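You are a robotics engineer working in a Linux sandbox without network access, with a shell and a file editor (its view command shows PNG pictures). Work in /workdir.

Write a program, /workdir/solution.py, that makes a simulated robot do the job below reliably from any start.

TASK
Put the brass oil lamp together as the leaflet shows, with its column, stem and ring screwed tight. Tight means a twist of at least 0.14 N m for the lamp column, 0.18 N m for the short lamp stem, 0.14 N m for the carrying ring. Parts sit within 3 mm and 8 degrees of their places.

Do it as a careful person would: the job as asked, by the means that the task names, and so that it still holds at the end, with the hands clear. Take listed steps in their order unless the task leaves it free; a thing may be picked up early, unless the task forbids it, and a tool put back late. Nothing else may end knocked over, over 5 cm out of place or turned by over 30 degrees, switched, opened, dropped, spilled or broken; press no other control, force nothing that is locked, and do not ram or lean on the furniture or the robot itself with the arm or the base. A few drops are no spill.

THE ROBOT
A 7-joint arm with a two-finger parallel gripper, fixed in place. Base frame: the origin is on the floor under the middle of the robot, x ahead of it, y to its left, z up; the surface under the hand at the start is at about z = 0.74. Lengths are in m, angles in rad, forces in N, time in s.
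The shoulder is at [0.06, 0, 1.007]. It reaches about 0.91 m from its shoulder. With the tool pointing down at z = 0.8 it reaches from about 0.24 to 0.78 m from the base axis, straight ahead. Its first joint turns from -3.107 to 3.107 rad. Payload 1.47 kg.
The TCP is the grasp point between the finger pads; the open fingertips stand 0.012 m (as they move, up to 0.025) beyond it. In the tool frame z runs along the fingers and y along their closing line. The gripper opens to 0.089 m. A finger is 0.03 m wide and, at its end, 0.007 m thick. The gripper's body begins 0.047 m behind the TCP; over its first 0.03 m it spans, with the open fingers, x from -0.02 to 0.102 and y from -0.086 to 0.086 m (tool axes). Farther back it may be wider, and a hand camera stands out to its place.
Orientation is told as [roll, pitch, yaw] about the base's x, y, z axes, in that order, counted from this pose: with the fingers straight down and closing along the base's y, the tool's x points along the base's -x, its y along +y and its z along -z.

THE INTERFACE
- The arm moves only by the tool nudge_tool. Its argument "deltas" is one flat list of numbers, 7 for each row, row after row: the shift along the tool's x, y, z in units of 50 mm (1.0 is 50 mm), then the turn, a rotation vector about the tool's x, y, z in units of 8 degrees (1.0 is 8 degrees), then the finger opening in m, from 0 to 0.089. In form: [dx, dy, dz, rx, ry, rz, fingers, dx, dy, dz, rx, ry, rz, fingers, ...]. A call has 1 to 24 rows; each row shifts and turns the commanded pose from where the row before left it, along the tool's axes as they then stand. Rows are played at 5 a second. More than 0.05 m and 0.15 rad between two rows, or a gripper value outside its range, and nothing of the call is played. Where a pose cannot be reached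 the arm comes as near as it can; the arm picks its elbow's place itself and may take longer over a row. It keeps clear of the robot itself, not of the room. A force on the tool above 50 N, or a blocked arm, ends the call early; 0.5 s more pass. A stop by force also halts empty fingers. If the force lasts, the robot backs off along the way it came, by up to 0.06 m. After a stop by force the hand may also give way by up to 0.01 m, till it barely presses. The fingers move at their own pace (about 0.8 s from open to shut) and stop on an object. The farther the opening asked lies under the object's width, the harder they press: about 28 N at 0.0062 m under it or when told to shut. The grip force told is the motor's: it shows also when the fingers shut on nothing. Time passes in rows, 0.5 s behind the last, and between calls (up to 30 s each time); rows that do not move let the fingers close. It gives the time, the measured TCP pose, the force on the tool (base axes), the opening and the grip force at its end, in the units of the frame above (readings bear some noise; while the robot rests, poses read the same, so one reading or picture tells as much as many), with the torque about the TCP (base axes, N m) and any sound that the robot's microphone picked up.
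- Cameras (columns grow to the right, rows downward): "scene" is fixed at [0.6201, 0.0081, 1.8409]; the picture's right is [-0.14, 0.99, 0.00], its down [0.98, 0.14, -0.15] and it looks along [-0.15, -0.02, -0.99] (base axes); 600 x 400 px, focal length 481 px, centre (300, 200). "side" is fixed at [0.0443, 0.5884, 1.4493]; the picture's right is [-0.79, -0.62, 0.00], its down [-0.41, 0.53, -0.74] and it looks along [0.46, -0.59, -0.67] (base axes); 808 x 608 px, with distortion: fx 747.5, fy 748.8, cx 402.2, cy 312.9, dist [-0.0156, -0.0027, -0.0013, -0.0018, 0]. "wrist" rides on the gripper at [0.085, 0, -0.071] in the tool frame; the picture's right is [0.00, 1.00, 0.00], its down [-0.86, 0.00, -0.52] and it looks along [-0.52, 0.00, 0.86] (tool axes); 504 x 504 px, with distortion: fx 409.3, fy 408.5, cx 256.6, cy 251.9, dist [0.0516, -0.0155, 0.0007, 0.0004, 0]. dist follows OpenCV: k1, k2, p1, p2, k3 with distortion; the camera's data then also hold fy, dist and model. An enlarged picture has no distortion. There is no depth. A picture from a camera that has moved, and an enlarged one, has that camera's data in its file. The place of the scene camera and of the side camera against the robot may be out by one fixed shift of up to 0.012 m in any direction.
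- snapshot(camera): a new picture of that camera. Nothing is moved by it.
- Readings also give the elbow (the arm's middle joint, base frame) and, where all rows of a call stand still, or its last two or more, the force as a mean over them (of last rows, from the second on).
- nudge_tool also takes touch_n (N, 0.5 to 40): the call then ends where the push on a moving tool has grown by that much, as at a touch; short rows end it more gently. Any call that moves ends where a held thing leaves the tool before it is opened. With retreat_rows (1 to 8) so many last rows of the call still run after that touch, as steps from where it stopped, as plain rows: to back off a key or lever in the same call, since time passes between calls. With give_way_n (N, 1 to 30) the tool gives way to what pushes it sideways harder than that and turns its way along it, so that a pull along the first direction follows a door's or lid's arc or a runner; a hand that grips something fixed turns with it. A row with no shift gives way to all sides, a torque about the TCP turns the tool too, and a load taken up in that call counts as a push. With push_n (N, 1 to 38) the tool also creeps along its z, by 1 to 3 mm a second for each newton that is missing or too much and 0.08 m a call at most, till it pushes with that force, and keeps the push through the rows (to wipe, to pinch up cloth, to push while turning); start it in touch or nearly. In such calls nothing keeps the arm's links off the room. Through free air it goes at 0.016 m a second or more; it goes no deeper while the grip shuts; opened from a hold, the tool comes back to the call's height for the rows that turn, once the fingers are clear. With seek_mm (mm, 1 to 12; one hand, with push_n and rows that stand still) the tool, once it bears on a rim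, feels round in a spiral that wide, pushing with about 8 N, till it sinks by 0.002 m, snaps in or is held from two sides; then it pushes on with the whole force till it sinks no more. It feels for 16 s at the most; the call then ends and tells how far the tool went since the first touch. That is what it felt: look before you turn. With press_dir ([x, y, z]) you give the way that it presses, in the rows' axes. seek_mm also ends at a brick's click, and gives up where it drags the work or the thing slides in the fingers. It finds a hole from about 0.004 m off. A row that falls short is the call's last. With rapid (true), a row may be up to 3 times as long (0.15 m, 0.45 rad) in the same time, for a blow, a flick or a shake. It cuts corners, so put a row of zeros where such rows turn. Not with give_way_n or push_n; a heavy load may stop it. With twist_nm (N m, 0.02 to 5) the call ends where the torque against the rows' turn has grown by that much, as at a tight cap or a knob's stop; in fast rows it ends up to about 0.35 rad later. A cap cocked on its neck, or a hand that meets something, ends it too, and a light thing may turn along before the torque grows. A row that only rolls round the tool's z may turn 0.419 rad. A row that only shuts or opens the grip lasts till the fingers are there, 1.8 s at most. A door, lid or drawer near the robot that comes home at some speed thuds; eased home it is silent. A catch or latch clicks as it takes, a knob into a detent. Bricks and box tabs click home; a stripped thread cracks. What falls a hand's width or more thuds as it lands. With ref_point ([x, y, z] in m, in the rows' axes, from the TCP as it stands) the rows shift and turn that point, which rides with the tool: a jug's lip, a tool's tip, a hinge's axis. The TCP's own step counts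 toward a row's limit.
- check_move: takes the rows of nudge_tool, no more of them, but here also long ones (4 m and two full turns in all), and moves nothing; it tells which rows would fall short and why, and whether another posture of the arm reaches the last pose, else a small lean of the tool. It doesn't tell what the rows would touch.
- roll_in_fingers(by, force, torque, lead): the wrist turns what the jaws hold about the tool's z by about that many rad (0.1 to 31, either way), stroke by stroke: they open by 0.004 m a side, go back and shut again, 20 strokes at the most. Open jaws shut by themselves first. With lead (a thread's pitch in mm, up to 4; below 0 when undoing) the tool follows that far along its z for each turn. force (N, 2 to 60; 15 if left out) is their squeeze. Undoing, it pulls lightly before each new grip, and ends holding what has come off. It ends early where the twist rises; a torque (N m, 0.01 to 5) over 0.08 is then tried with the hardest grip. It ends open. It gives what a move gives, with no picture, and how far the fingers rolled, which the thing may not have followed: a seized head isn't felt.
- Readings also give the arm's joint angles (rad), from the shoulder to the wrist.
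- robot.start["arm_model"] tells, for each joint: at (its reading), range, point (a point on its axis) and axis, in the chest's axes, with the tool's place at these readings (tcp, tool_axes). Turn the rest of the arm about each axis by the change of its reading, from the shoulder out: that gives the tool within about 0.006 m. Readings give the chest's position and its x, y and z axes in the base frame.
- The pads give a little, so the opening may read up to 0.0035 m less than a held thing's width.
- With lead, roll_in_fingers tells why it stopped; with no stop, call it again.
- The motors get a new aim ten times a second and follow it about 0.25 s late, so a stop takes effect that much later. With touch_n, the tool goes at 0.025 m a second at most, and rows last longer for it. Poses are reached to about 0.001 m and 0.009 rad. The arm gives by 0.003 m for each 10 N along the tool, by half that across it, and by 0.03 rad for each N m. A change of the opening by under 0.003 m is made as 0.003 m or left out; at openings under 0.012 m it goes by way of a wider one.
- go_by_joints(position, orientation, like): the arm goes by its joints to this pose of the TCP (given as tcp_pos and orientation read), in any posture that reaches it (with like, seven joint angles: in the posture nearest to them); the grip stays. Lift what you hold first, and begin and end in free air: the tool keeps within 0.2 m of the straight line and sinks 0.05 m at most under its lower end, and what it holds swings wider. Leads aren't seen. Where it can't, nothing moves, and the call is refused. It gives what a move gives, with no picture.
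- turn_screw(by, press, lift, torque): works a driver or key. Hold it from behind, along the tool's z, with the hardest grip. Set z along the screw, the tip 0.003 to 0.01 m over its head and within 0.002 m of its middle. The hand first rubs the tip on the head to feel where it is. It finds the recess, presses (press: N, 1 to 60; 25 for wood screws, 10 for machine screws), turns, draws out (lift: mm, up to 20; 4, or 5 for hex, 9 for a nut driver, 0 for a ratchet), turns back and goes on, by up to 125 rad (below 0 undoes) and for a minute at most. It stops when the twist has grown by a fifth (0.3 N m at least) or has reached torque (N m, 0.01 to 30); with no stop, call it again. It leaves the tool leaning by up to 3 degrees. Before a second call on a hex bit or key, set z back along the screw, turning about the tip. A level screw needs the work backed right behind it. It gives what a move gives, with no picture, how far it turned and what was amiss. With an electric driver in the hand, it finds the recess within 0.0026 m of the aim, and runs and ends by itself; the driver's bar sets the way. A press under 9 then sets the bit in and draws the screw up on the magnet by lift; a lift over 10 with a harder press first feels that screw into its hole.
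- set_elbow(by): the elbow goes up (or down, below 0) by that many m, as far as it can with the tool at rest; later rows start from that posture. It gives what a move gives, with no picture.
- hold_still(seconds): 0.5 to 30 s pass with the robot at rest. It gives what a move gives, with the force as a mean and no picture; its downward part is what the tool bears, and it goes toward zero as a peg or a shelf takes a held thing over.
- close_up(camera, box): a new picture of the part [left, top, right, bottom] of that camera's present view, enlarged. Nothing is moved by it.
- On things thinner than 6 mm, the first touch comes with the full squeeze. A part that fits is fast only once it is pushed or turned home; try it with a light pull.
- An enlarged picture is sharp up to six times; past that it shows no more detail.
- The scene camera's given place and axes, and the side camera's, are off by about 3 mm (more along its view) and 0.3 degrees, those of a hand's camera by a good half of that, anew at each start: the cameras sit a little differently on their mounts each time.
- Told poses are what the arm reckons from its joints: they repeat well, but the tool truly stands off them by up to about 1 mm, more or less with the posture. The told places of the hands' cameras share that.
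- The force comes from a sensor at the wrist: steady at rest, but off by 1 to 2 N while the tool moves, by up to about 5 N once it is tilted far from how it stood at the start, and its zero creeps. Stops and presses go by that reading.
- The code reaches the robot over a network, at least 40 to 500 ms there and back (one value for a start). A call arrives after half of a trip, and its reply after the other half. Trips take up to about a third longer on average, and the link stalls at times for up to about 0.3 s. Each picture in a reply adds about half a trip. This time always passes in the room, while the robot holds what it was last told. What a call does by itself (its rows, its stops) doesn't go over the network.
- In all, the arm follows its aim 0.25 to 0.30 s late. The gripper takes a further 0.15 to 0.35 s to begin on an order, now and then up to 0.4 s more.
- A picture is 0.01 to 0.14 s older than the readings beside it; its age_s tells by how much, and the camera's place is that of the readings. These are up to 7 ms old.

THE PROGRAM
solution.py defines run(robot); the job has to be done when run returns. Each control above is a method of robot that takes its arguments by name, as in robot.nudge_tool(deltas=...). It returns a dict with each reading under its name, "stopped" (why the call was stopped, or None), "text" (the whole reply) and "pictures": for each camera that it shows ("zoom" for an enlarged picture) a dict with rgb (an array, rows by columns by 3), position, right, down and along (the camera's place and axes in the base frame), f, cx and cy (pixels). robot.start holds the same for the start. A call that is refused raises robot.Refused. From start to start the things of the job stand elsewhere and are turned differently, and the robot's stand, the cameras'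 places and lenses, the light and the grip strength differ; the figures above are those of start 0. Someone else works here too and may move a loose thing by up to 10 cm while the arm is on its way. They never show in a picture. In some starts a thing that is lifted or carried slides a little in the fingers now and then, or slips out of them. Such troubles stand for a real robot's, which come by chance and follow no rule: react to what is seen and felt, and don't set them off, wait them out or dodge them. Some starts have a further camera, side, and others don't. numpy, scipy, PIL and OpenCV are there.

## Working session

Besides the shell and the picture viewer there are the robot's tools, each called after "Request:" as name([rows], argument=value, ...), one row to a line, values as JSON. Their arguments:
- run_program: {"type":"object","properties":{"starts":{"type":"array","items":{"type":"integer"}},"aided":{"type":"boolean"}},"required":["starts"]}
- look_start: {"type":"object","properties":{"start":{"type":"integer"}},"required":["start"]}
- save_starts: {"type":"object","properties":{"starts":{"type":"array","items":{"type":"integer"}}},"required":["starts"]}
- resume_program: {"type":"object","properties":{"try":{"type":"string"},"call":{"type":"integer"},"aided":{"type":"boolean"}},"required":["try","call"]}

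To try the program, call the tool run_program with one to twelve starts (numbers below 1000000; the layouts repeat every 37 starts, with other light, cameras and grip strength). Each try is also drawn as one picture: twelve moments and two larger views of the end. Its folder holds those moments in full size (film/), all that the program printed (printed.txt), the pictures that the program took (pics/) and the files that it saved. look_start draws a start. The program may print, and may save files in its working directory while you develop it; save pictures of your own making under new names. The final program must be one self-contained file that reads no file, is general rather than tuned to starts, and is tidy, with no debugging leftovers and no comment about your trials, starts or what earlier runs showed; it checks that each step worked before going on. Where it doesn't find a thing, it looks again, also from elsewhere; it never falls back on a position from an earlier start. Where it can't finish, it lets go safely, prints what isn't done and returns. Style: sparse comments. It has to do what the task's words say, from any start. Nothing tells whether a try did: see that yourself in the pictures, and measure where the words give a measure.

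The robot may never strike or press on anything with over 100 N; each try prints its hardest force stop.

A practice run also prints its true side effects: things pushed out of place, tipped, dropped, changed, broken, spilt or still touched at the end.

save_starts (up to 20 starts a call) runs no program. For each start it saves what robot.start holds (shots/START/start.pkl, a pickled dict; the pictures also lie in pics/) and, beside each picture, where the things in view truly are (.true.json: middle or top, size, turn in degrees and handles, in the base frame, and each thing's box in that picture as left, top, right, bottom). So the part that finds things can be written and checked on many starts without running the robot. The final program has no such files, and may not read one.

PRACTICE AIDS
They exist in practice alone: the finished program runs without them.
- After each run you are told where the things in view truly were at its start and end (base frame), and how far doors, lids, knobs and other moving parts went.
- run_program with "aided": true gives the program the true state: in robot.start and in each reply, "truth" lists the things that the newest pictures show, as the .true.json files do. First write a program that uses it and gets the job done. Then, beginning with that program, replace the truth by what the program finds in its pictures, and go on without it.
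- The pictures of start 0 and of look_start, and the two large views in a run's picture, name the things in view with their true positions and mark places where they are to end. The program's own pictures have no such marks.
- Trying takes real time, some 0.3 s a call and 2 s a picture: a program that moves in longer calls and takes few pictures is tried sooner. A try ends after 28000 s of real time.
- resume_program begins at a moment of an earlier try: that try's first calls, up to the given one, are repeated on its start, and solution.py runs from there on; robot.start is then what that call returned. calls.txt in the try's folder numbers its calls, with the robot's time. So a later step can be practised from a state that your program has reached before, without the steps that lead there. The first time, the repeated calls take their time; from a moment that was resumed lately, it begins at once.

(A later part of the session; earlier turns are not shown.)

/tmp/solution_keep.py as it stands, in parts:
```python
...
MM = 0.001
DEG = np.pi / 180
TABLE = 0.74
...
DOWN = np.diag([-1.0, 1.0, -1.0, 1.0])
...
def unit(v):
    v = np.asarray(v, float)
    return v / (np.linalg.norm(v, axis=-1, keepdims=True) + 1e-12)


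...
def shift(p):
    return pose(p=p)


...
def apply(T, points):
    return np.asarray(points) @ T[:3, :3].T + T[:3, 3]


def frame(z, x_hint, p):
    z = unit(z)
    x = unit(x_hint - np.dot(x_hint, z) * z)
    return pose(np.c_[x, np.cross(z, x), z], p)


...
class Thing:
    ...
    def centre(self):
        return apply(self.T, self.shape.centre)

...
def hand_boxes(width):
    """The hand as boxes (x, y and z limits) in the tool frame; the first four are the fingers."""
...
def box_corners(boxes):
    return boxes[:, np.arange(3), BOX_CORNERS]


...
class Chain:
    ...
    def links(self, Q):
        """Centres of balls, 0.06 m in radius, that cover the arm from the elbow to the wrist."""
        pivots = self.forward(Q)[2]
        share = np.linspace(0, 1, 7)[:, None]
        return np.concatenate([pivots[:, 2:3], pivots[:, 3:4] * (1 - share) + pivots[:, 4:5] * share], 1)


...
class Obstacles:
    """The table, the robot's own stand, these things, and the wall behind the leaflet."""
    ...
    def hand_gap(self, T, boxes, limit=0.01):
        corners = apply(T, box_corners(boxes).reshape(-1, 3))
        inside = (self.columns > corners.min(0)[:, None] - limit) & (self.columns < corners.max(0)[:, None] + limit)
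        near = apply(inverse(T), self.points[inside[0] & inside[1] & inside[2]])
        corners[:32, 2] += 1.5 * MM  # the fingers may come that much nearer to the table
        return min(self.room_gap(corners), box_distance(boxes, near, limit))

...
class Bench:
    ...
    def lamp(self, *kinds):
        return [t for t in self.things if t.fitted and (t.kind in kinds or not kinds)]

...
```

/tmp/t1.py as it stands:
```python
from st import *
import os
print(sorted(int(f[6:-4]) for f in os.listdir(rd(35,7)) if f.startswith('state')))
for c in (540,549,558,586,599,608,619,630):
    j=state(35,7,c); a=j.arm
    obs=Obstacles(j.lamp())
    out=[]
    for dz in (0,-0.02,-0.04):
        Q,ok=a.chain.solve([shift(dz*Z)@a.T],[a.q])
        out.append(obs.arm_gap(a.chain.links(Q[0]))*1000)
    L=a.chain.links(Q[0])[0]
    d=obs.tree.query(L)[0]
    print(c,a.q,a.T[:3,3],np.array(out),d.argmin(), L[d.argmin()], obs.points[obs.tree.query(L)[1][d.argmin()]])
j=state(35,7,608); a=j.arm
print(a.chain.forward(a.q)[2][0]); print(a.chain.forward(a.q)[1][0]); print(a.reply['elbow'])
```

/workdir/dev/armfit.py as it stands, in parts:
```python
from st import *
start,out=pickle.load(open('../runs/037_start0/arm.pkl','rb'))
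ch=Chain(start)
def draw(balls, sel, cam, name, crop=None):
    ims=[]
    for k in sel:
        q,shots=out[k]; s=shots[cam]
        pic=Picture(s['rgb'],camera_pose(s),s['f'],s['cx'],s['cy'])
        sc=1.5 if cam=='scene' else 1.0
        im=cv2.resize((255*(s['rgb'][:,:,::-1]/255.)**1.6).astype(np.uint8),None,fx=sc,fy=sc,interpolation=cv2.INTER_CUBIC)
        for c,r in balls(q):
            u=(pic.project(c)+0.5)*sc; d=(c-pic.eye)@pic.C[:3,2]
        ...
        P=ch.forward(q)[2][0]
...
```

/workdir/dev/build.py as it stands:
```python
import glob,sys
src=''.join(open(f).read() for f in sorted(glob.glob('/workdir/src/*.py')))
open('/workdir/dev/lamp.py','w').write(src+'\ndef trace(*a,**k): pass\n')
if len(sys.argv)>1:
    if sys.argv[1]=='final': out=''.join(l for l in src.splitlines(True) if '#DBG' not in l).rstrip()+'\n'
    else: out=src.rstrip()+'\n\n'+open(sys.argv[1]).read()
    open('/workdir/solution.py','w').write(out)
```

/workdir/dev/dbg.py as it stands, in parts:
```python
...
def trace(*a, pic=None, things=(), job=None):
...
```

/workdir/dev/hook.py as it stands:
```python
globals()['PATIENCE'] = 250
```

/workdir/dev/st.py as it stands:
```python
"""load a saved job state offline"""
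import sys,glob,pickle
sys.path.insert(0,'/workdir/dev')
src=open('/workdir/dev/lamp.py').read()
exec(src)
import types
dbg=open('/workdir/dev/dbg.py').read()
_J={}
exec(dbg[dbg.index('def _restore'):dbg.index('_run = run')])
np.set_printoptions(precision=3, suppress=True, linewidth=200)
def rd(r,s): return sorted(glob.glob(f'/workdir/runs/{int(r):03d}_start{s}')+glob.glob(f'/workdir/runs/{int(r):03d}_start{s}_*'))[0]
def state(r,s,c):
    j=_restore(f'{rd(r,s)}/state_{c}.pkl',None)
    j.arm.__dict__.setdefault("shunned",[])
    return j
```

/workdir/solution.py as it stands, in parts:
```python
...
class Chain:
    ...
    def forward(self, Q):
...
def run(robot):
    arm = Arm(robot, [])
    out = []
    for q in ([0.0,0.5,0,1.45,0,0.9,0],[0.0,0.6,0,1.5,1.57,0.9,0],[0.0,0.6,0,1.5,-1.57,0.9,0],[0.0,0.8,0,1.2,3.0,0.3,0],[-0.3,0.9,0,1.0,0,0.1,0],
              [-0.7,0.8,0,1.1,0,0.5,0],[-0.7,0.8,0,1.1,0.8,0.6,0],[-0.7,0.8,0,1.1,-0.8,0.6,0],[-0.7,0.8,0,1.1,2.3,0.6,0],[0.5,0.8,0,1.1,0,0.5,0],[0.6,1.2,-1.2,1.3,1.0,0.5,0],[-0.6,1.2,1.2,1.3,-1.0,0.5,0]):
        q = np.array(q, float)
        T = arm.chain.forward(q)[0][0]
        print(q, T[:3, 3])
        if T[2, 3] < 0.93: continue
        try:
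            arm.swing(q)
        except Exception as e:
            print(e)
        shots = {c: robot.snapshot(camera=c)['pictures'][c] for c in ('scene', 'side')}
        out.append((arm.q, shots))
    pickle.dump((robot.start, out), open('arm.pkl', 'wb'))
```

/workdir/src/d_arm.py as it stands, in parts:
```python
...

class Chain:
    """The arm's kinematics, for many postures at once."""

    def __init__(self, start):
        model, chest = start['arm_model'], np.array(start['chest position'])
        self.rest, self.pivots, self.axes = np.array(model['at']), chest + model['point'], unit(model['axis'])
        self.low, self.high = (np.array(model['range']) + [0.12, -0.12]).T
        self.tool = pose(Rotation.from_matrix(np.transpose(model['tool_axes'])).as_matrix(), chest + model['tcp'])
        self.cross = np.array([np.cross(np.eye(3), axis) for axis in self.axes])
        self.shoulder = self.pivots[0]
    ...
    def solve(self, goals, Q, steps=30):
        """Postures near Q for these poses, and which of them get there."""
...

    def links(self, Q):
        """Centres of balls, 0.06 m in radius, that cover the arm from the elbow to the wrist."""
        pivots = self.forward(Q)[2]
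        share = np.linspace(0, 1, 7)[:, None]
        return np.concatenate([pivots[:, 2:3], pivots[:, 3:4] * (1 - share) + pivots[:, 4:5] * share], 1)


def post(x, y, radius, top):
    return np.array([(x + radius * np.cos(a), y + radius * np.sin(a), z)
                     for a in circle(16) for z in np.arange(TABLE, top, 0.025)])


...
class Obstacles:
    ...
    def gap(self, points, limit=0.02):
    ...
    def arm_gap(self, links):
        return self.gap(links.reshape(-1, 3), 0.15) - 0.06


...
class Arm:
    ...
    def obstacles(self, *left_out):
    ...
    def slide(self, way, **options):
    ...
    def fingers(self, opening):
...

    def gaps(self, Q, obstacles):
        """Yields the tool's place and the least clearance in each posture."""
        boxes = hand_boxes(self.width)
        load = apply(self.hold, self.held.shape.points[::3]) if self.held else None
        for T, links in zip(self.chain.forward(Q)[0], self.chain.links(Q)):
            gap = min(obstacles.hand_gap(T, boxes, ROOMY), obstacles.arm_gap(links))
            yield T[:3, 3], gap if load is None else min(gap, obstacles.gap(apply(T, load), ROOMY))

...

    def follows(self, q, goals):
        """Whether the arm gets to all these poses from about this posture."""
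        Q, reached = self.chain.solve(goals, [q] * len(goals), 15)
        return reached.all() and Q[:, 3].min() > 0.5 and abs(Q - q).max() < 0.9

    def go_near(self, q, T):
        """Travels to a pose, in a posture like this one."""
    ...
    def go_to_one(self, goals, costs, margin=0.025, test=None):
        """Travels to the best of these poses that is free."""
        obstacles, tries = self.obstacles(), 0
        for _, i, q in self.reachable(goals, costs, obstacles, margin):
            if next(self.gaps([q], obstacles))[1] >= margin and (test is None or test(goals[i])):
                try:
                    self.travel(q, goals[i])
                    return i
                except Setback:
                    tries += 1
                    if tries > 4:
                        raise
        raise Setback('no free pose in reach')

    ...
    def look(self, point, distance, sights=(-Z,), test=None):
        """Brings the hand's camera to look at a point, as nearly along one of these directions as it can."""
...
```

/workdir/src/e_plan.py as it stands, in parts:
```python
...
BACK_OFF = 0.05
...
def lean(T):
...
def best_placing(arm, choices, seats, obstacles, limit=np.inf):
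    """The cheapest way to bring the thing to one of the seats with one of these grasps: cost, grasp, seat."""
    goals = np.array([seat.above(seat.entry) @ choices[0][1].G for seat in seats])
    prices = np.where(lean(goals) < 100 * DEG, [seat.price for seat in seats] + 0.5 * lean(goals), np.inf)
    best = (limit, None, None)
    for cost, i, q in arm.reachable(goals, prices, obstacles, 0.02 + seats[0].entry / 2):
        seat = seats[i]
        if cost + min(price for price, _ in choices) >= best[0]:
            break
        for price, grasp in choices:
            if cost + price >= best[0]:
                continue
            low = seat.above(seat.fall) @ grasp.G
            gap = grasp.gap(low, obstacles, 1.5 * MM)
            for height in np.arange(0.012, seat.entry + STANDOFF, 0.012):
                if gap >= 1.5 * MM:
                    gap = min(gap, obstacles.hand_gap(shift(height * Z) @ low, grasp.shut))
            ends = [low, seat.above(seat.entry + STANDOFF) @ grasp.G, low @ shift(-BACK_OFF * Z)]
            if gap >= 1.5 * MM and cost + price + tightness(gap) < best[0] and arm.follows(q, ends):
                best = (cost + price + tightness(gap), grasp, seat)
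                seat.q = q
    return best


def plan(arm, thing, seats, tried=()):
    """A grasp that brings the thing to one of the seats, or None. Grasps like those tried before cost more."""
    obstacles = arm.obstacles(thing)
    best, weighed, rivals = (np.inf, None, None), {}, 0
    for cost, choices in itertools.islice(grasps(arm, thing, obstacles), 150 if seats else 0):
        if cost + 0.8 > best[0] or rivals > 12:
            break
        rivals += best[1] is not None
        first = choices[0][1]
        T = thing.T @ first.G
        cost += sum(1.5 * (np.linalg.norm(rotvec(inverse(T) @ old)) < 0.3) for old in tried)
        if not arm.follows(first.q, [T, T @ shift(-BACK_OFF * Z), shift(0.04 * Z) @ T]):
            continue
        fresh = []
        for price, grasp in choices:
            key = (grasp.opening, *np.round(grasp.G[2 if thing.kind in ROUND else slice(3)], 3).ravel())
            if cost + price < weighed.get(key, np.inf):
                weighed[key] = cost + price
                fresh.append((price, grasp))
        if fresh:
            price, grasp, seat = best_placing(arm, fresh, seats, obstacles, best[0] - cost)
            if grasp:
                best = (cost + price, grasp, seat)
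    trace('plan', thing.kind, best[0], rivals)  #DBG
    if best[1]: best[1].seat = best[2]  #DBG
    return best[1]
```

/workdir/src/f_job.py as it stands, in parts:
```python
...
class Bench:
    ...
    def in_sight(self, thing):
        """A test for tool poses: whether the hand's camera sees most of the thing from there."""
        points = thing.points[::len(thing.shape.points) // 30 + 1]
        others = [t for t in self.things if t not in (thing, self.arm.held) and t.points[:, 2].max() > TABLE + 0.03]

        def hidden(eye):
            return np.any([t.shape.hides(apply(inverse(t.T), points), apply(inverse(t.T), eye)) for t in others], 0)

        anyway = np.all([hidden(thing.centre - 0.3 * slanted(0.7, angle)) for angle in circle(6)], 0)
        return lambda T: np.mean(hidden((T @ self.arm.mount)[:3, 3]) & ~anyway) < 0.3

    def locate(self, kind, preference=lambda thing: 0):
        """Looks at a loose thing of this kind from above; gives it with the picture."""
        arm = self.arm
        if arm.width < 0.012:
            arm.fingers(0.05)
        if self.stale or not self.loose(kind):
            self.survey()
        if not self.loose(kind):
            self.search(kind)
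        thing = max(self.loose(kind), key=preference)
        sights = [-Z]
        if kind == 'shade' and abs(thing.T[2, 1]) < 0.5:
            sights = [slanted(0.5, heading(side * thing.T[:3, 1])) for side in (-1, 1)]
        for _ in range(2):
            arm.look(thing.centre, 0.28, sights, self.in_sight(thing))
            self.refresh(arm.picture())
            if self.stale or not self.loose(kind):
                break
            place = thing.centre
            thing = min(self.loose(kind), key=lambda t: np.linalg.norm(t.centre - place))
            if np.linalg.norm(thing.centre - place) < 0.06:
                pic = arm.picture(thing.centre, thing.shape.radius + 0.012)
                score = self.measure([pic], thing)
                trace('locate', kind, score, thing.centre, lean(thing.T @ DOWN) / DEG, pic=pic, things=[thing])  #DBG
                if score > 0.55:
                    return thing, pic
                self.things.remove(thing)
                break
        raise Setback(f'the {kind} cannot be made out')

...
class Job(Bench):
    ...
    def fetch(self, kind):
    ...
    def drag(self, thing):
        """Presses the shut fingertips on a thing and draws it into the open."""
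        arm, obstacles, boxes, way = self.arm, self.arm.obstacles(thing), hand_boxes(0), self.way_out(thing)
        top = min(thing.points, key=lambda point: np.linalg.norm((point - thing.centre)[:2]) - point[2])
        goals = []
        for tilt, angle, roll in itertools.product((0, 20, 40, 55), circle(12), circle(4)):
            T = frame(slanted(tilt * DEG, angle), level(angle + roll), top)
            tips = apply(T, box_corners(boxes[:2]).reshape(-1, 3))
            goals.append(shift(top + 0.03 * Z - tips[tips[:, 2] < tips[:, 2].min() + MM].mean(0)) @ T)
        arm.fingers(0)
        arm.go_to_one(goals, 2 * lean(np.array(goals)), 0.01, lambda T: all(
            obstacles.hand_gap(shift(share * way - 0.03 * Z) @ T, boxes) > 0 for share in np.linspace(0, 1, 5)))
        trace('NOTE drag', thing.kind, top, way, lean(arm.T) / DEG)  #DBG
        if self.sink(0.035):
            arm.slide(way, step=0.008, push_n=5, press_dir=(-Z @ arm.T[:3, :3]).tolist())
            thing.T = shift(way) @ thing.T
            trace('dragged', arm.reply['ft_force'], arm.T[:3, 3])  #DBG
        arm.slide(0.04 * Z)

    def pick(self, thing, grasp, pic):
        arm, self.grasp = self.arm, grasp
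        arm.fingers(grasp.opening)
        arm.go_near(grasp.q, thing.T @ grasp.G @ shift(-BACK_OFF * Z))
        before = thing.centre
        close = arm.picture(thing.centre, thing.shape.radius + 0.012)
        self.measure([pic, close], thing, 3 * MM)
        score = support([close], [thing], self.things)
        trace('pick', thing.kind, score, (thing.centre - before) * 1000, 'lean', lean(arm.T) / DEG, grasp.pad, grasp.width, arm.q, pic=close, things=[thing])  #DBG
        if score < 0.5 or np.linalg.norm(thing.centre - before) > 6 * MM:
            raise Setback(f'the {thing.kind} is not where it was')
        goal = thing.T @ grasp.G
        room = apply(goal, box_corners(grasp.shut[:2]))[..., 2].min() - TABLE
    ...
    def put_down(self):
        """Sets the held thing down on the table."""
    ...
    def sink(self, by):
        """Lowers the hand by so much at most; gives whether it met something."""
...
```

```bash
cd /workdir/dev; cat > t2.py <<'E'
from armfit import *
L=[[0,0.1,0,1.9,0,0.3,0],[0,0.1,0,1.9,1.57,0.5,0],[0,0.1,0,1.9,-1.57,0.5,0],[0,0.2,0,2.0,3.0,0.7,0],[-0.8,0.7,0,1.2,0,0.3,0],[-0.8,0.7,0,1.2,1.57,0.3,0],[-0.8,0.7,0,1.2,3.0,0.3,0],[-0.8,0.7,0,1.2,-1.57,0.3,0],[-0.8,0.7,0,1.2,0.8,0.3,0],[-0.8,0.7,0,1.2,-0.8,0.3,0],
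[-1.0,1.15,1.4,1.9,0,0.3,0],[-1.0,1.15,1.4,1.9,-1.57,0.6,0],[1.0,1.15,-1.4,1.9,0,0.3,0]]
for q in L:
    T,_,P=ch.forward(np.array(q)); print(q,T[0,:3,3],P[0,4])
s=open('../solution.py').read()
a=s.rindex('    for q in ([0.0,0.5'); b=s.index('        q = np.array(q, float)',a)
open('../solution.py','w').write(s[:a]+'    for q in %r:\n'%L+s[b:])
E
python3 t2.py
```

```text
[0, 0.1, 0, 1.9, 0, 0.3, 0] [ 0.72  -0.     1.113] [ 0.485 -0.     1.221]
[0, 0.1, 0, 1.9, 1.57, 0.5, 0] [0.715 0.052 1.116] [ 0.485 -0.     1.221]
[0, 0.1, 0, 1.9, -1.57, 0.5, 0] [ 0.715 -0.052  1.116] [ 0.485 -0.     1.221]
[0, 0.2, 0, 2.0, 3.0, 0.7, 0] [0.743 0.014 1.086] [ 0.492 -0.     1.145]
[-0.8, 0.7, 0, 1.2, 0, 0.3, 0] [ 0.633 -0.59   1.076] [ 0.463 -0.415  1.16 ]
[-0.8, 0.7, 0, 1.2, 1.57, 0.3, 0] [ 0.634 -0.59   1.076] [ 0.463 -0.415  1.16 ]
[-0.8, 0.7, 0, 1.2, 3.0, 0.3, 0] [ 0.633 -0.59   1.077] [ 0.463 -0.415  1.16 ]
[-0.8, 0.7, 0, 1.2, -1.57, 0.3, 0] [ 0.633 -0.59   1.076] [ 0.463 -0.415  1.16 ]
[-0.8, 0.7, 0, 1.2, 0.8, 0.3, 0] [ 0.633 -0.59   1.076] [ 0.463 -0.415  1.16 ]
[-0.8, 0.7, 0, 1.2, -0.8, 0.3, 0] [ 0.633 -0.59   1.076] [ 0.463 -0.415  1.16 ]
[-1.0, 1.15, 1.4, 1.9, 0, 0.3, 0] [0.705 0.174 0.977] [ 0.534 -0.006  1.049]
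[-1.0, 1.15, 1.4, 1.9, -1.57, 0.6, 0] [0.703 0.133 0.911] [ 0.534 -0.006  1.049]
[1.0, 1.15, -1.4, 1.9, 0, 0.3, 0] [ 0.705 -0.174  0.977] [0.534 0.006 1.049]
```

Request:
run_program(starts=[0], aided=true)

```text
start 0: the program ran to its end; ended at 48 s after 40 calls; force stops 1, the hardest at 132 N; side effects: none; picture: runs/038_start0/film.png
truly, at the start (base frame, m): lamp foot middle [0.471, -0.073, 0.762], turned -82.0 degrees; four-beaked oil font middle [0.404, 0.13, 0.758], turned 153.0 degrees; wick holder middle [0.425, 0.27, 0.758], turned -57.0 degrees; wick holder middle [0.636, -0.009, 0.758], turned 161.0 degrees; wick holder middle [0.62, 0.044, 0.758], turned 42.0 degrees; wick holder middle [0.595, -0.015, 0.758], turned -99.0 degrees; font lid middle [0.452, 0.348, 0.75], turned -162.0 degrees; lamp shade middle [0.455, -0.234, 0.793], turned -62.0 degrees; lamp shade middle [0.497, -0.313, 0.793], turned -62.0 degrees; lamp column middle [0.629, -0.176, 0.755], turned 49.0 degrees; short lamp stem middle [0.588, -0.454, 0.754], turned -133.0 degrees; carrying ring middle [0.342, -0.364, 0.748], turned 68.0 degrees; wick block middle [0.59, 0.23, 0.749], turned -90.0 degrees; leaflet middle [0.849, 0.042, 0.873], turned -91.0 degrees; shade block middle [0.476, -0.273, 0.751], turned -62.0 degrees; peg board middle [0.621, -0.302, 0.751], turned -82.0 degrees
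truly, at the end (base frame, m): lamp foot middle [0.471, -0.073, 0.762], turned -82.0 degrees; four-beaked oil font middle [0.404, 0.13, 0.758], turned 153.0 degrees; wick holder middle [0.425, 0.27, 0.758], turned -57.0 degrees; wick holder middle [0.636, -0.009, 0.758], turned 161.0 degrees; wick holder middle [0.62, 0.044, 0.758], turned 42.0 degrees; wick holder middle [0.595, -0.015, 0.758], turned -99.0 degrees; font lid middle [0.452, 0.348, 0.75], turned -162.0 degrees; lamp shade middle [0.455, -0.234, 0.793], turned -62.0 degrees; lamp shade middle [0.497, -0.313, 0.793], turned -62.0 degrees; lamp column middle [0.629, -0.176, 0.755], turned 49.0 degrees; short lamp stem middle [0.588, -0.454, 0.754], turned -133.0 degrees; carrying ring middle [0.342, -0.364, 0.748], turned 68.0 degrees; wick block middle [0.59, 0.23, 0.749], turned -90.0 degrees; leaflet middle [0.849, 0.042, 0.873], turned -91.0 degrees
[0.  0.1 0.  1.9 0.  0.3 0. ] [ 7.19988116e-01 -3.41383973e-05  1.11333679e+00]
[0.   0.1  0.   1.9  1.57 0.5  0.  ] [0.71539877 0.05170231 1.11591261]
[ 0.    0.1   0.    1.9  -1.57  0.5   0.  ] [ 0.715397   -0.05180902  1.11587967]
[0.  0.2 0.  2.  3.  0.7 0. ] [0.74337428 0.01418671 1.08575844]
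[-0.8  0.7  0.   1.2  0.   0.3  0. ] [ 0.63308841 -0.58999216  1.07595889]
[-0.8   0.7   0.    1.2   1.57  0.3   0.  ] [ 0.63351149 -0.5897961   1.07641026]
[-0.8  0.7  0.   1.2  3.   0.3  0. ] [ 0.6333144  -0.59018512  1.0768252 ]
[-0.8   0.7   0.    1.2  -1.57  0.3   0.  ] [ 0.63284505 -0.59042668  1.076375  ]
[-0.8  0.7  0.   1.2  0.8  0.3  0. ] [ 0.63335472 -0.58980217  1.0761032 ]
[-0.8  0.7  0.   1.2 -0.8  0.3  0. ] [ 0.63287664 -0.59025453  1.0760779 ]
[-1.    1.15  1.4   1.9   0.    0.3   0.  ] [0.70472324 0.17415625 0.97687312]
[-1.    1.15  1.4   1.9  -1.57  0.6   0.  ] [0.70301949 0.13275211 0.9111962 ]
[ 1.    1.15 -1.4   1.9   0.    0.3   0.  ] [ 0.70467939 -0.17430593  0.97683064]
the arm was stopped on its way: the force on the tool passed its limit at 132 N (the readings are from after the stop); the commanded pose is now the measured one
```

```bash
cd /workdir && cp /tmp/solution_keep.py solution.py && cd dev && sed -i 's/037_start0/038_start0/' armfit.py && cat > t2.py <<'E'
from armfit import *
print(len(out))
b=lambda q:[(c,0.06) for c in ch.links(q)[0]]
draw(b,[0,1,3,4,10,11],'scene','../view/a.png'); draw(b,[4,5,10,11],'side','../view/b.png')
E
python3 t2.py
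```

```text
12
```

View /workdir/view/b.png

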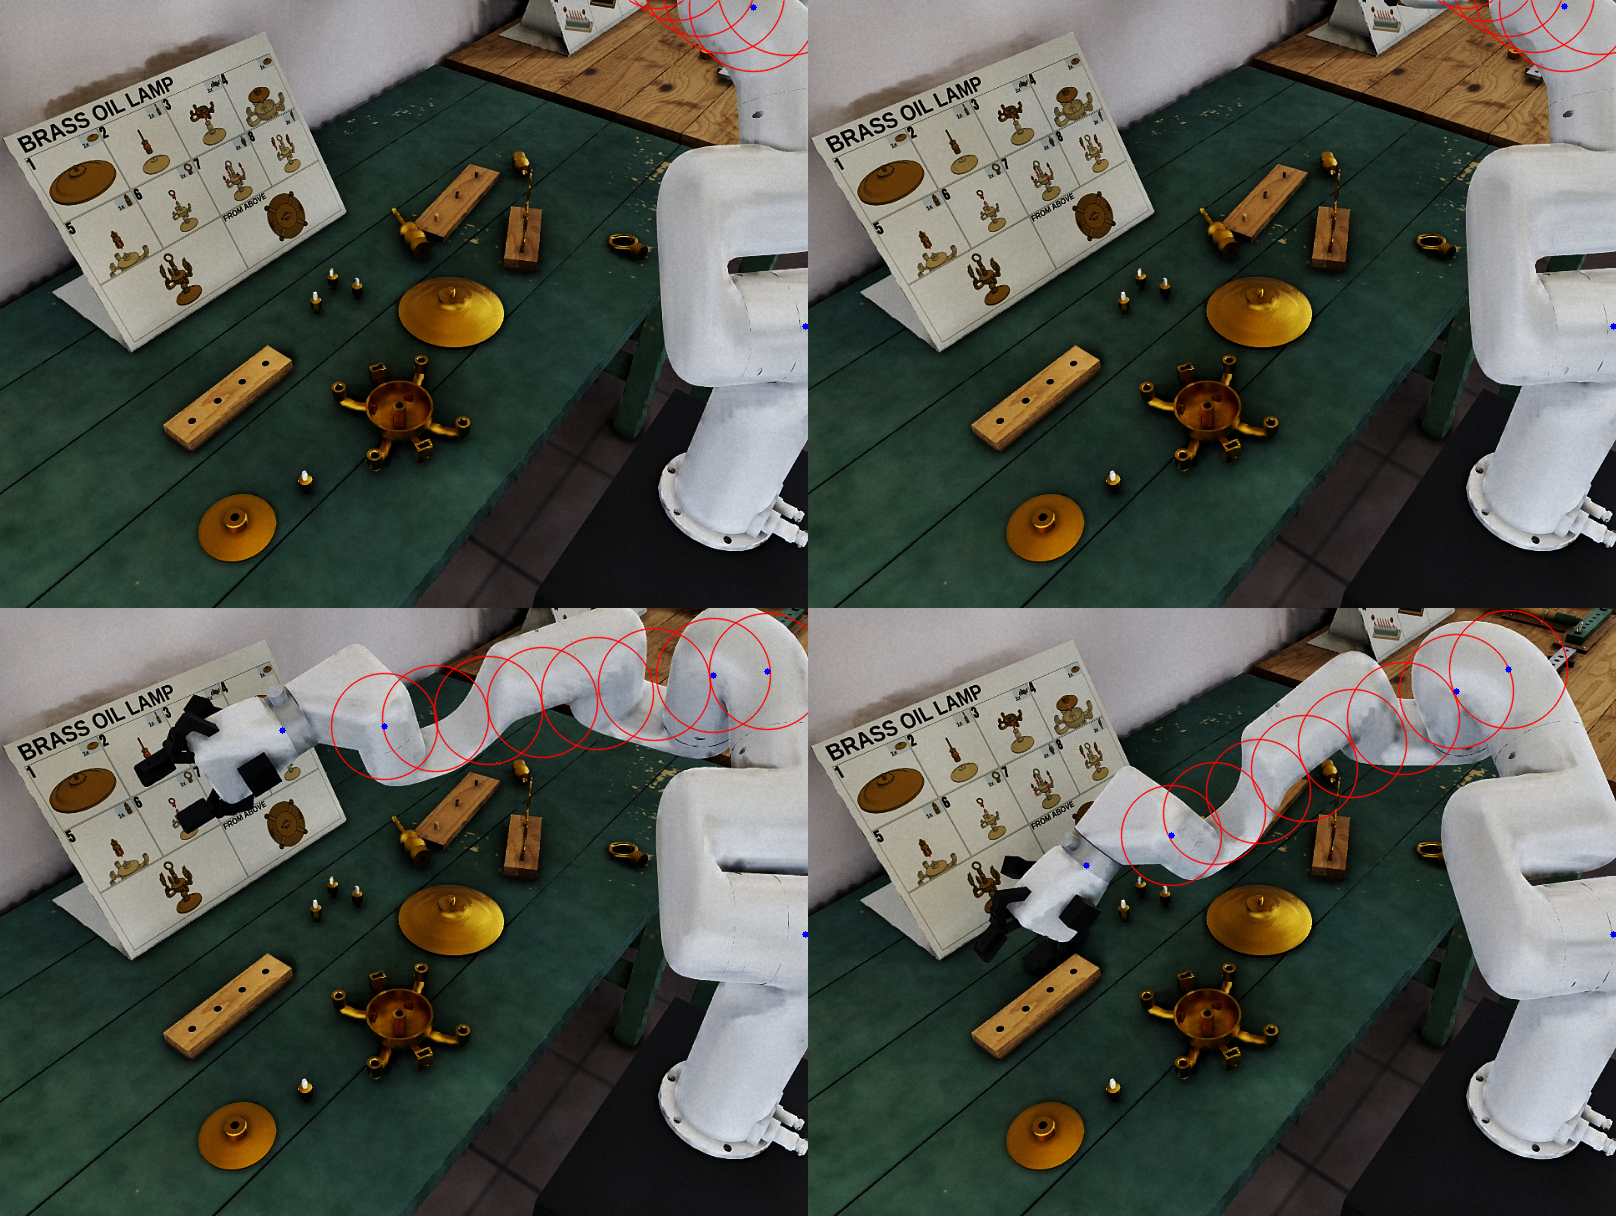

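```bash
cd /workdir && python3 - <<'E'
p='src/d_arm.py'; s=open(p).read()
old=s[s.index("    def links(self, Q):"):s.index("def post(")]
new='''    def links(self, Q):
        """Centres of the balls that cover the arm from the elbow to the wrist."""
        _, axes, pivots = self.forward(Q)
        balls = [pivots[:, at, None] + np.multiply(offsets, MM) @ axes[:, ways] for at, ways, offsets in LINK_BALLS]
        return np.concatenate(balls, 1)


'''
s=s.replace(old,new)
s=s.replace('''class Chain:
''','''# Balls round the arm: the joint they are measured from, the two joint axes they lie along, and how far (mm).
BALL = 0.05
LINK_BALLS = [(3, [3, 2], [(-50, 0), (0, 0), (40, 0), (30, -50), (0, -100)]),
              (3, [3, 4], [(-50, 50), (-40, 100), (-20, 150)]),
              (4, [3, 4], [(-35, -290), (0, -250), (0, -210), (0, -170)]),
              (4, [5, 4], [(0, -130), (0, -85), (0, -45), (-35, -90), (-45, -50), (-45, -5), (-10, 0), (22, 0)]),
              (6, [5, 6], [(5, -55), (8, -90)])]


class Chain:
''')
s=s.replace("return self.gap(links.reshape(-1, 3), 0.15) - 0.06","return self.gap(links.reshape(-1, 3), 0.15) - BALL")
open(p,'w').write(s)
E
python3 dev/build.py dev/dbg.py; cd dev; cat > t2.py <<'E'
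from armfit import *
b=lambda q:[(c,BALL) for c in ch.links(q)[0]]
draw(b,[0,1,3,4,10,11],'scene','../view/a.png'); draw(b,[10,11],'side','../view/b.png')
E
python3 t2.py; python3 t1.py | head -9
```

```text
[531, 540, 549, 558, 575, 586, 591, 599, 608, 619, 630, 644, 652, 666, 679]
540 [ 0.058  0.744 -0.01   1.445  0.01   0.949 -2.053] [0.697 0.032 0.806] [42.401 44.368 46.703] 4 [0.235 0.009 1.102] [0.14 0.   1.09]
549 [ 0.024  0.665  0.093  1.578  0.298  1.063 -2.157] [0.629 0.12  0.808] [38.307 39.833 29.782] 14 [0.564 0.046 1.045] [0.516 0.086 0.995]
558 [ 0.295  0.932  0.094  1.089  0.049  1.45  -1.218] [0.615 0.232 0.806] [44.283 34.59  24.997] 7 [0.447 0.116 1.049] [0.501 0.11  0.997]
586 [ 0.297  0.611  0.042  1.662 -0.035  0.866 -1.737] [0.627 0.196 0.808] [33.866 21.674  7.741] 16 [0.537 0.115 1.05 ] [0.51  0.102 1.001]
599 [ 0.304  0.618  0.035  1.653 -0.024  0.873 -1.744] [0.627 0.196 0.807] [34.194 22.312  7.529] 16 [0.538 0.115 1.049] [0.51  0.102 1.001]
608 [ 0.236  0.7    0.143  1.555  0.33   0.778 -1.454] [0.654 0.273 0.817] [20.451  6.612 -4.349] 16 [0.543 0.125 1.023] [0.509 0.106 1.   ]
619 [ 0.264  0.677  0.11   1.585  0.36   0.756 -1.47 ] [0.652 0.273 0.819] [19.614  4.715 -7.625] 16 [0.536 0.127 1.025] [0.508 0.107 1.   ]
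630 [ 0.541  0.478  0.061  1.895 -0.04   0.768 -1.995] [0.516 0.31  0.804] [36.521 36.548 37.001] 4 [0.184 0.078 1.143] [0.134 0.031 1.09 ]
```

View /workdir/view/a.png

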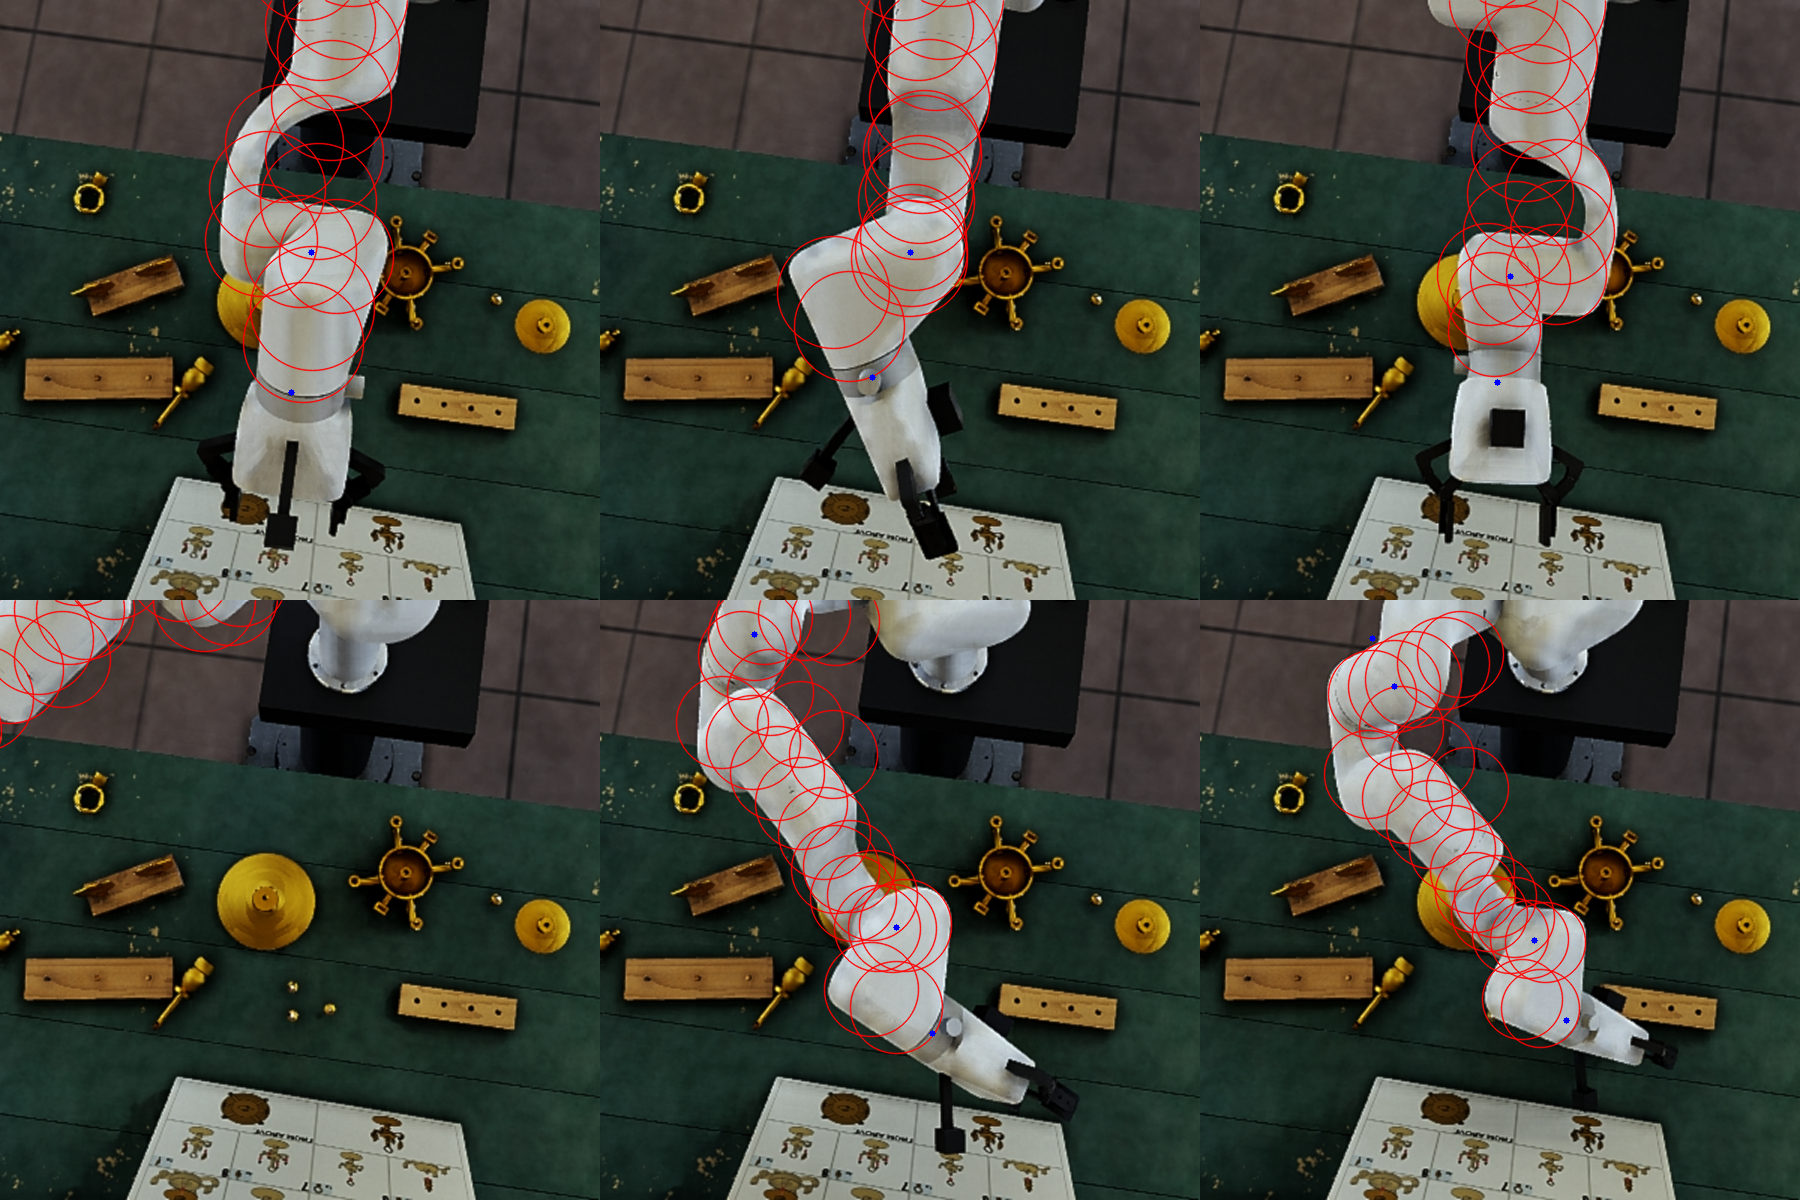

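View /workdir/view/b.png

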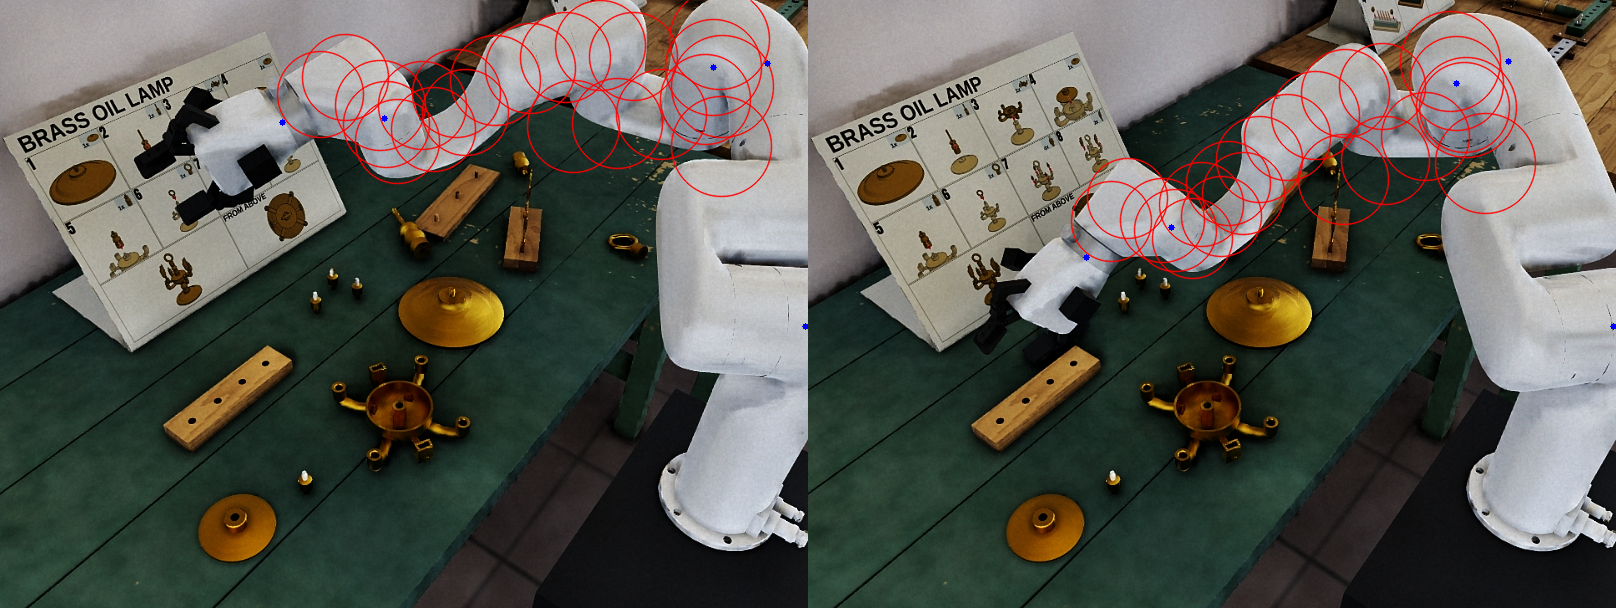

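```bash
cd /workdir/dev; grep -n -A8 "986.4 c588" ../runs/035_start7/printed.txt | cut -c1-200;  sed -n 582,592p ../runs/035_start7/calls.txt; cat > t2.py <<'E'
from st import *
j=state(35,7,586); a=j.arm; q1=state(35,7,591).arm.q
print(a.q,q1)
obs=Obstacles(j.lamp())
for q in np.linspace(a.q,q1,15):
    L=a.chain.links(q)[0]; d=obs.tree.query(L)[0]; T=a.chain.forward(q)[0][0]
    P=a.chain.forward(q)[2][0]; sh=np.linspace(0,1,7)[:,None]; old=P[3]*(1-sh)+P[4]*sh
    print(T[:3,3], round((d.min()-BALL)*1000), d.argmin(), round((obs.tree.query(old)[0].min()-0.06)*1000), round(obs.hand_gap(T,hand_boxes(0.05),0.1)*1000))
E
python3 t2.py
```

```text
43: 986.4 c588 SOUND .4
44-tcp_pos: [0.6803, 0.1596, 0.9181]
45-orientation: [0.003, 0.543, -1.569]
46-ft_force: [0.2, 0.2, 0.5]
47-wrist_torque: [-0.02, 0.05, 0.0]
48-grip_width: 0.0497
49-grip_force: 0.0
50-joint angles: [-0.049, 0.593, 0.178, 1.457, 0.501, 1.096, -1.709]
51-elbow: [0.2669, -0.0009, 1.2209]
582 974.4 s go_by_joints
583 976.0 s go_by_joints
584 977.2 s go_by_joints
585 981.0 s nudge_tool
586 982.6 s nudge_tool
587 984.6 s nudge_tool
588 986.4 s go_by_joints
589 986.7 s close_up
590 987.2 s close_up
591 989.7 s nudge_tool
592 992.1 s nudge_tool
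[ 0.297  0.611  0.042  1.662 -0.035  0.866 -1.737] [-0.051  0.595  0.178  1.456  0.504  1.098 -1.71 ]
[0.627 0.195 0.808] 34 17 33 -8
[0.63  0.192 0.814] 36 17 34 -7
[0.633 0.189 0.819] 37 4 35 -5
[0.637 0.187 0.825] 38 4 38 -3
[0.64  0.184 0.832] 38 4 41 -1
[0.644 0.182 0.838] 38 4 45 1
[0.647 0.179 0.846] 38 4 50 8
[0.651 0.177 0.853] 38 4 55 13
[0.655 0.175 0.861] 37 4 61 19
[0.659 0.172 0.869] 37 4 67 27
[0.663 0.17  0.878] 36 4 74 36
[0.667 0.168 0.887] 36 4 81 45
[0.671 0.165 0.897] 36 4 88 55
[0.676 0.162 0.907] 36 4 96 65
[0.68  0.16  0.918] 36 4 104 75
```

```bash
cd /workdir && python3 - <<'E'
p='src/d_arm.py'; s=open(p).read()
s=s.replace('''    def gaps(self, Q, obstacles):
''','''    def spread(self, opening):
        """Sets the empty fingers to this opening, unless they would come near something here."""
        if opening < self.width or self.obstacles().hand_gap(self.T, hand_boxes(opening)) > 8 * MM:
            self.fingers(opening)

    def gaps(self, Q, obstacles):
''')
s=s.replace('''    def follows(self, q, goals):
        """Whether the arm gets to all these poses from about this posture."""
        Q, reached = self.chain.solve(goals, [q] * len(goals), 15)
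        return reached.all() and Q[:, 3].min() > 0.5 and abs(Q - q).max() < 0.9
''','''    def follows(self, q, goals, obstacles):
        """Whether the arm gets to all these poses from about this posture, with its links clear."""
        Q, reached = self.chain.solve(goals, [q] * len(goals), 15)
        return (reached.all() and Q[:, 3].min() > 0.5 and abs(Q - q).max() < 0.9
                and obstacles.arm_gap(self.chain.links(Q)) > 0.012)
''')
s=s.replace("(test is None or test(goals[i]))","(test is None or test(goals[i], q))")
open(p,'w').write(s)
p='src/e_plan.py'; s=open(p).read()
s=s.replace("and arm.follows(q, ends):","and arm.follows(q, ends, obstacles):")
s=s.replace("shift(0.04 * Z) @ T]):","shift(0.04 * Z) @ T], obstacles):")
open(p,'w').write(s)
p='src/f_job.py'; s=open(p).read()
s=s.replace('''        if arm.width < 0.012:
            arm.fingers(0.05)
''','')
s=s.replace('''            arm.look(thing.centre, 0.28, sights, self.in_sight(thing))
''','''            arm.look(thing.centre, 0.28, sights, self.in_sight(thing))
            if arm.width < 0.012:
                arm.spread(0.05)
''')
s=s.replace("return lambda T: np.mean(hidden(","return lambda T, q: np.mean(hidden(")
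s=s.replace('''        arm.fingers(grasp.opening)
        arm.go_near(grasp.q, thing.T @ grasp.G @ shift(-BACK_OFF * Z))
''','''        arm.spread(grasp.opening)
        arm.go_near(grasp.q, thing.T @ grasp.G @ shift(-BACK_OFF * Z))
        if arm.opening != grasp.opening:
            arm.fingers(grasp.opening)
''')
old=s[s.index("        arm.fingers(0)\n        arm.go_to_one(goals, 2 * lean"):s.index("        trace('NOTE drag'")]
new='''
        def clear(hover, q):
            path = [shift(share * way - 0.03 * Z) @ hover for share in np.linspace(0, 1, 6)]
            return (all(obstacles.hand_gap(T, boxes[4:]) > 6 * MM and obstacles.hand_gap(T, boxes[:4]) > 0 for T in path)
                    and arm.follows(q, path, obstacles))

        arm.fingers(0)
        arm.go_to_one(goals, 2 * lean(np.array(goals)), 0.015, clear)
'''
s=s.replace(old,new)
s=s.replace("        if self.sink(0.035):\n","        if self.sink(top[2] + 0.031 - TABLE if top[2] < TABLE + 0.01 else 0.035):\n")
open(p,'w').write(s)
E
python3 dev/build.py dev/dbg.py; echo /workdir/runs/027_start7/state_499.pkl > dev/resume.txt; cat > dev/hook.py <<'E'
def _exp(job):
    arm = job.arm
    try:
        job.fetch('shade'); job.put_down()
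    except Setback as e: print('setback', e)
    def attempt(zc, tilt, press, slow, target):
        thing, pic = job.locate('shade', lambda t: -t.centre[2])
        u = unit(thing.T[:3, 2] * [1, 1, 0])
        p = apply(thing.T, zc * MM * Z) * [1, 1, 0] + TABLE * Z
        best = None
        goals = []
        for sgn in (1, -1):
            T = frame(unit(-Z * np.cos(tilt * DEG) - u * np.sin(tilt * DEG)), sgn * u, p)
            tips = apply(T, box_corners(hand_boxes(0.056)[:2]).reshape(-1, 3))
            low = tips[tips[:, 2] < tips[:, 2].min() + 0.5 * MM].mean(0)
            goals.append(shift(p - low + 0.03 * Z) @ T)
        arm.fingers(0.064)
        arm.go_to_one(goals, [0, 0], 0.01)
        arm.slide(-0.025 * Z, step=0.01)
        job.sink(0.011)
        z0 = arm.T[2, 3]
        arm.slide((1.4 - press) * MM * Z)
        f = arm.reply['ft_force'][2]
        if slow:
            for w in (0.060, 0.057): arm.fingers(w)
        arm.fingers(target)
        w1, f1, g1 = arm.width, arm.reply['ft_force'][2], arm.reply['grip_force']
        arm.slide(0.006 * Z, step=0.002); arm.fingers(0); w2 = arm.width
        arm.slide(-0.005 * Z, step=0.002)
        print('TEST', zc, tilt, press, slow, target, '| tilt of shade', round(float(lean(thing.T @ DOWN) / DEG), 1), 'force', f, f1, 'grip', g1, 'width', w1, w2, flush=True)
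        arm.fingers(0.064); arm.slide(0.04 * Z)
    for rep in range(2):
        for args in [(78, 0, 0.4, 0, 0), (78, 0, 2.5, 0, 0), (78, 0, 1.5, 1, 0.053), (45, 0, 0.4, 0, 0), (45, 0, 1.5, 1, 0.051), (58, 20, 0.6, 0, 0), (58, -20, 0.6, 0, 0), (82, 20, 0.6, 0, 0)]:
            try: attempt(*args)
            except Setback as e: print('setback', e)
_exp(job)
globals()['PATIENCE'] = 0
E
```

```text
(no output)
```

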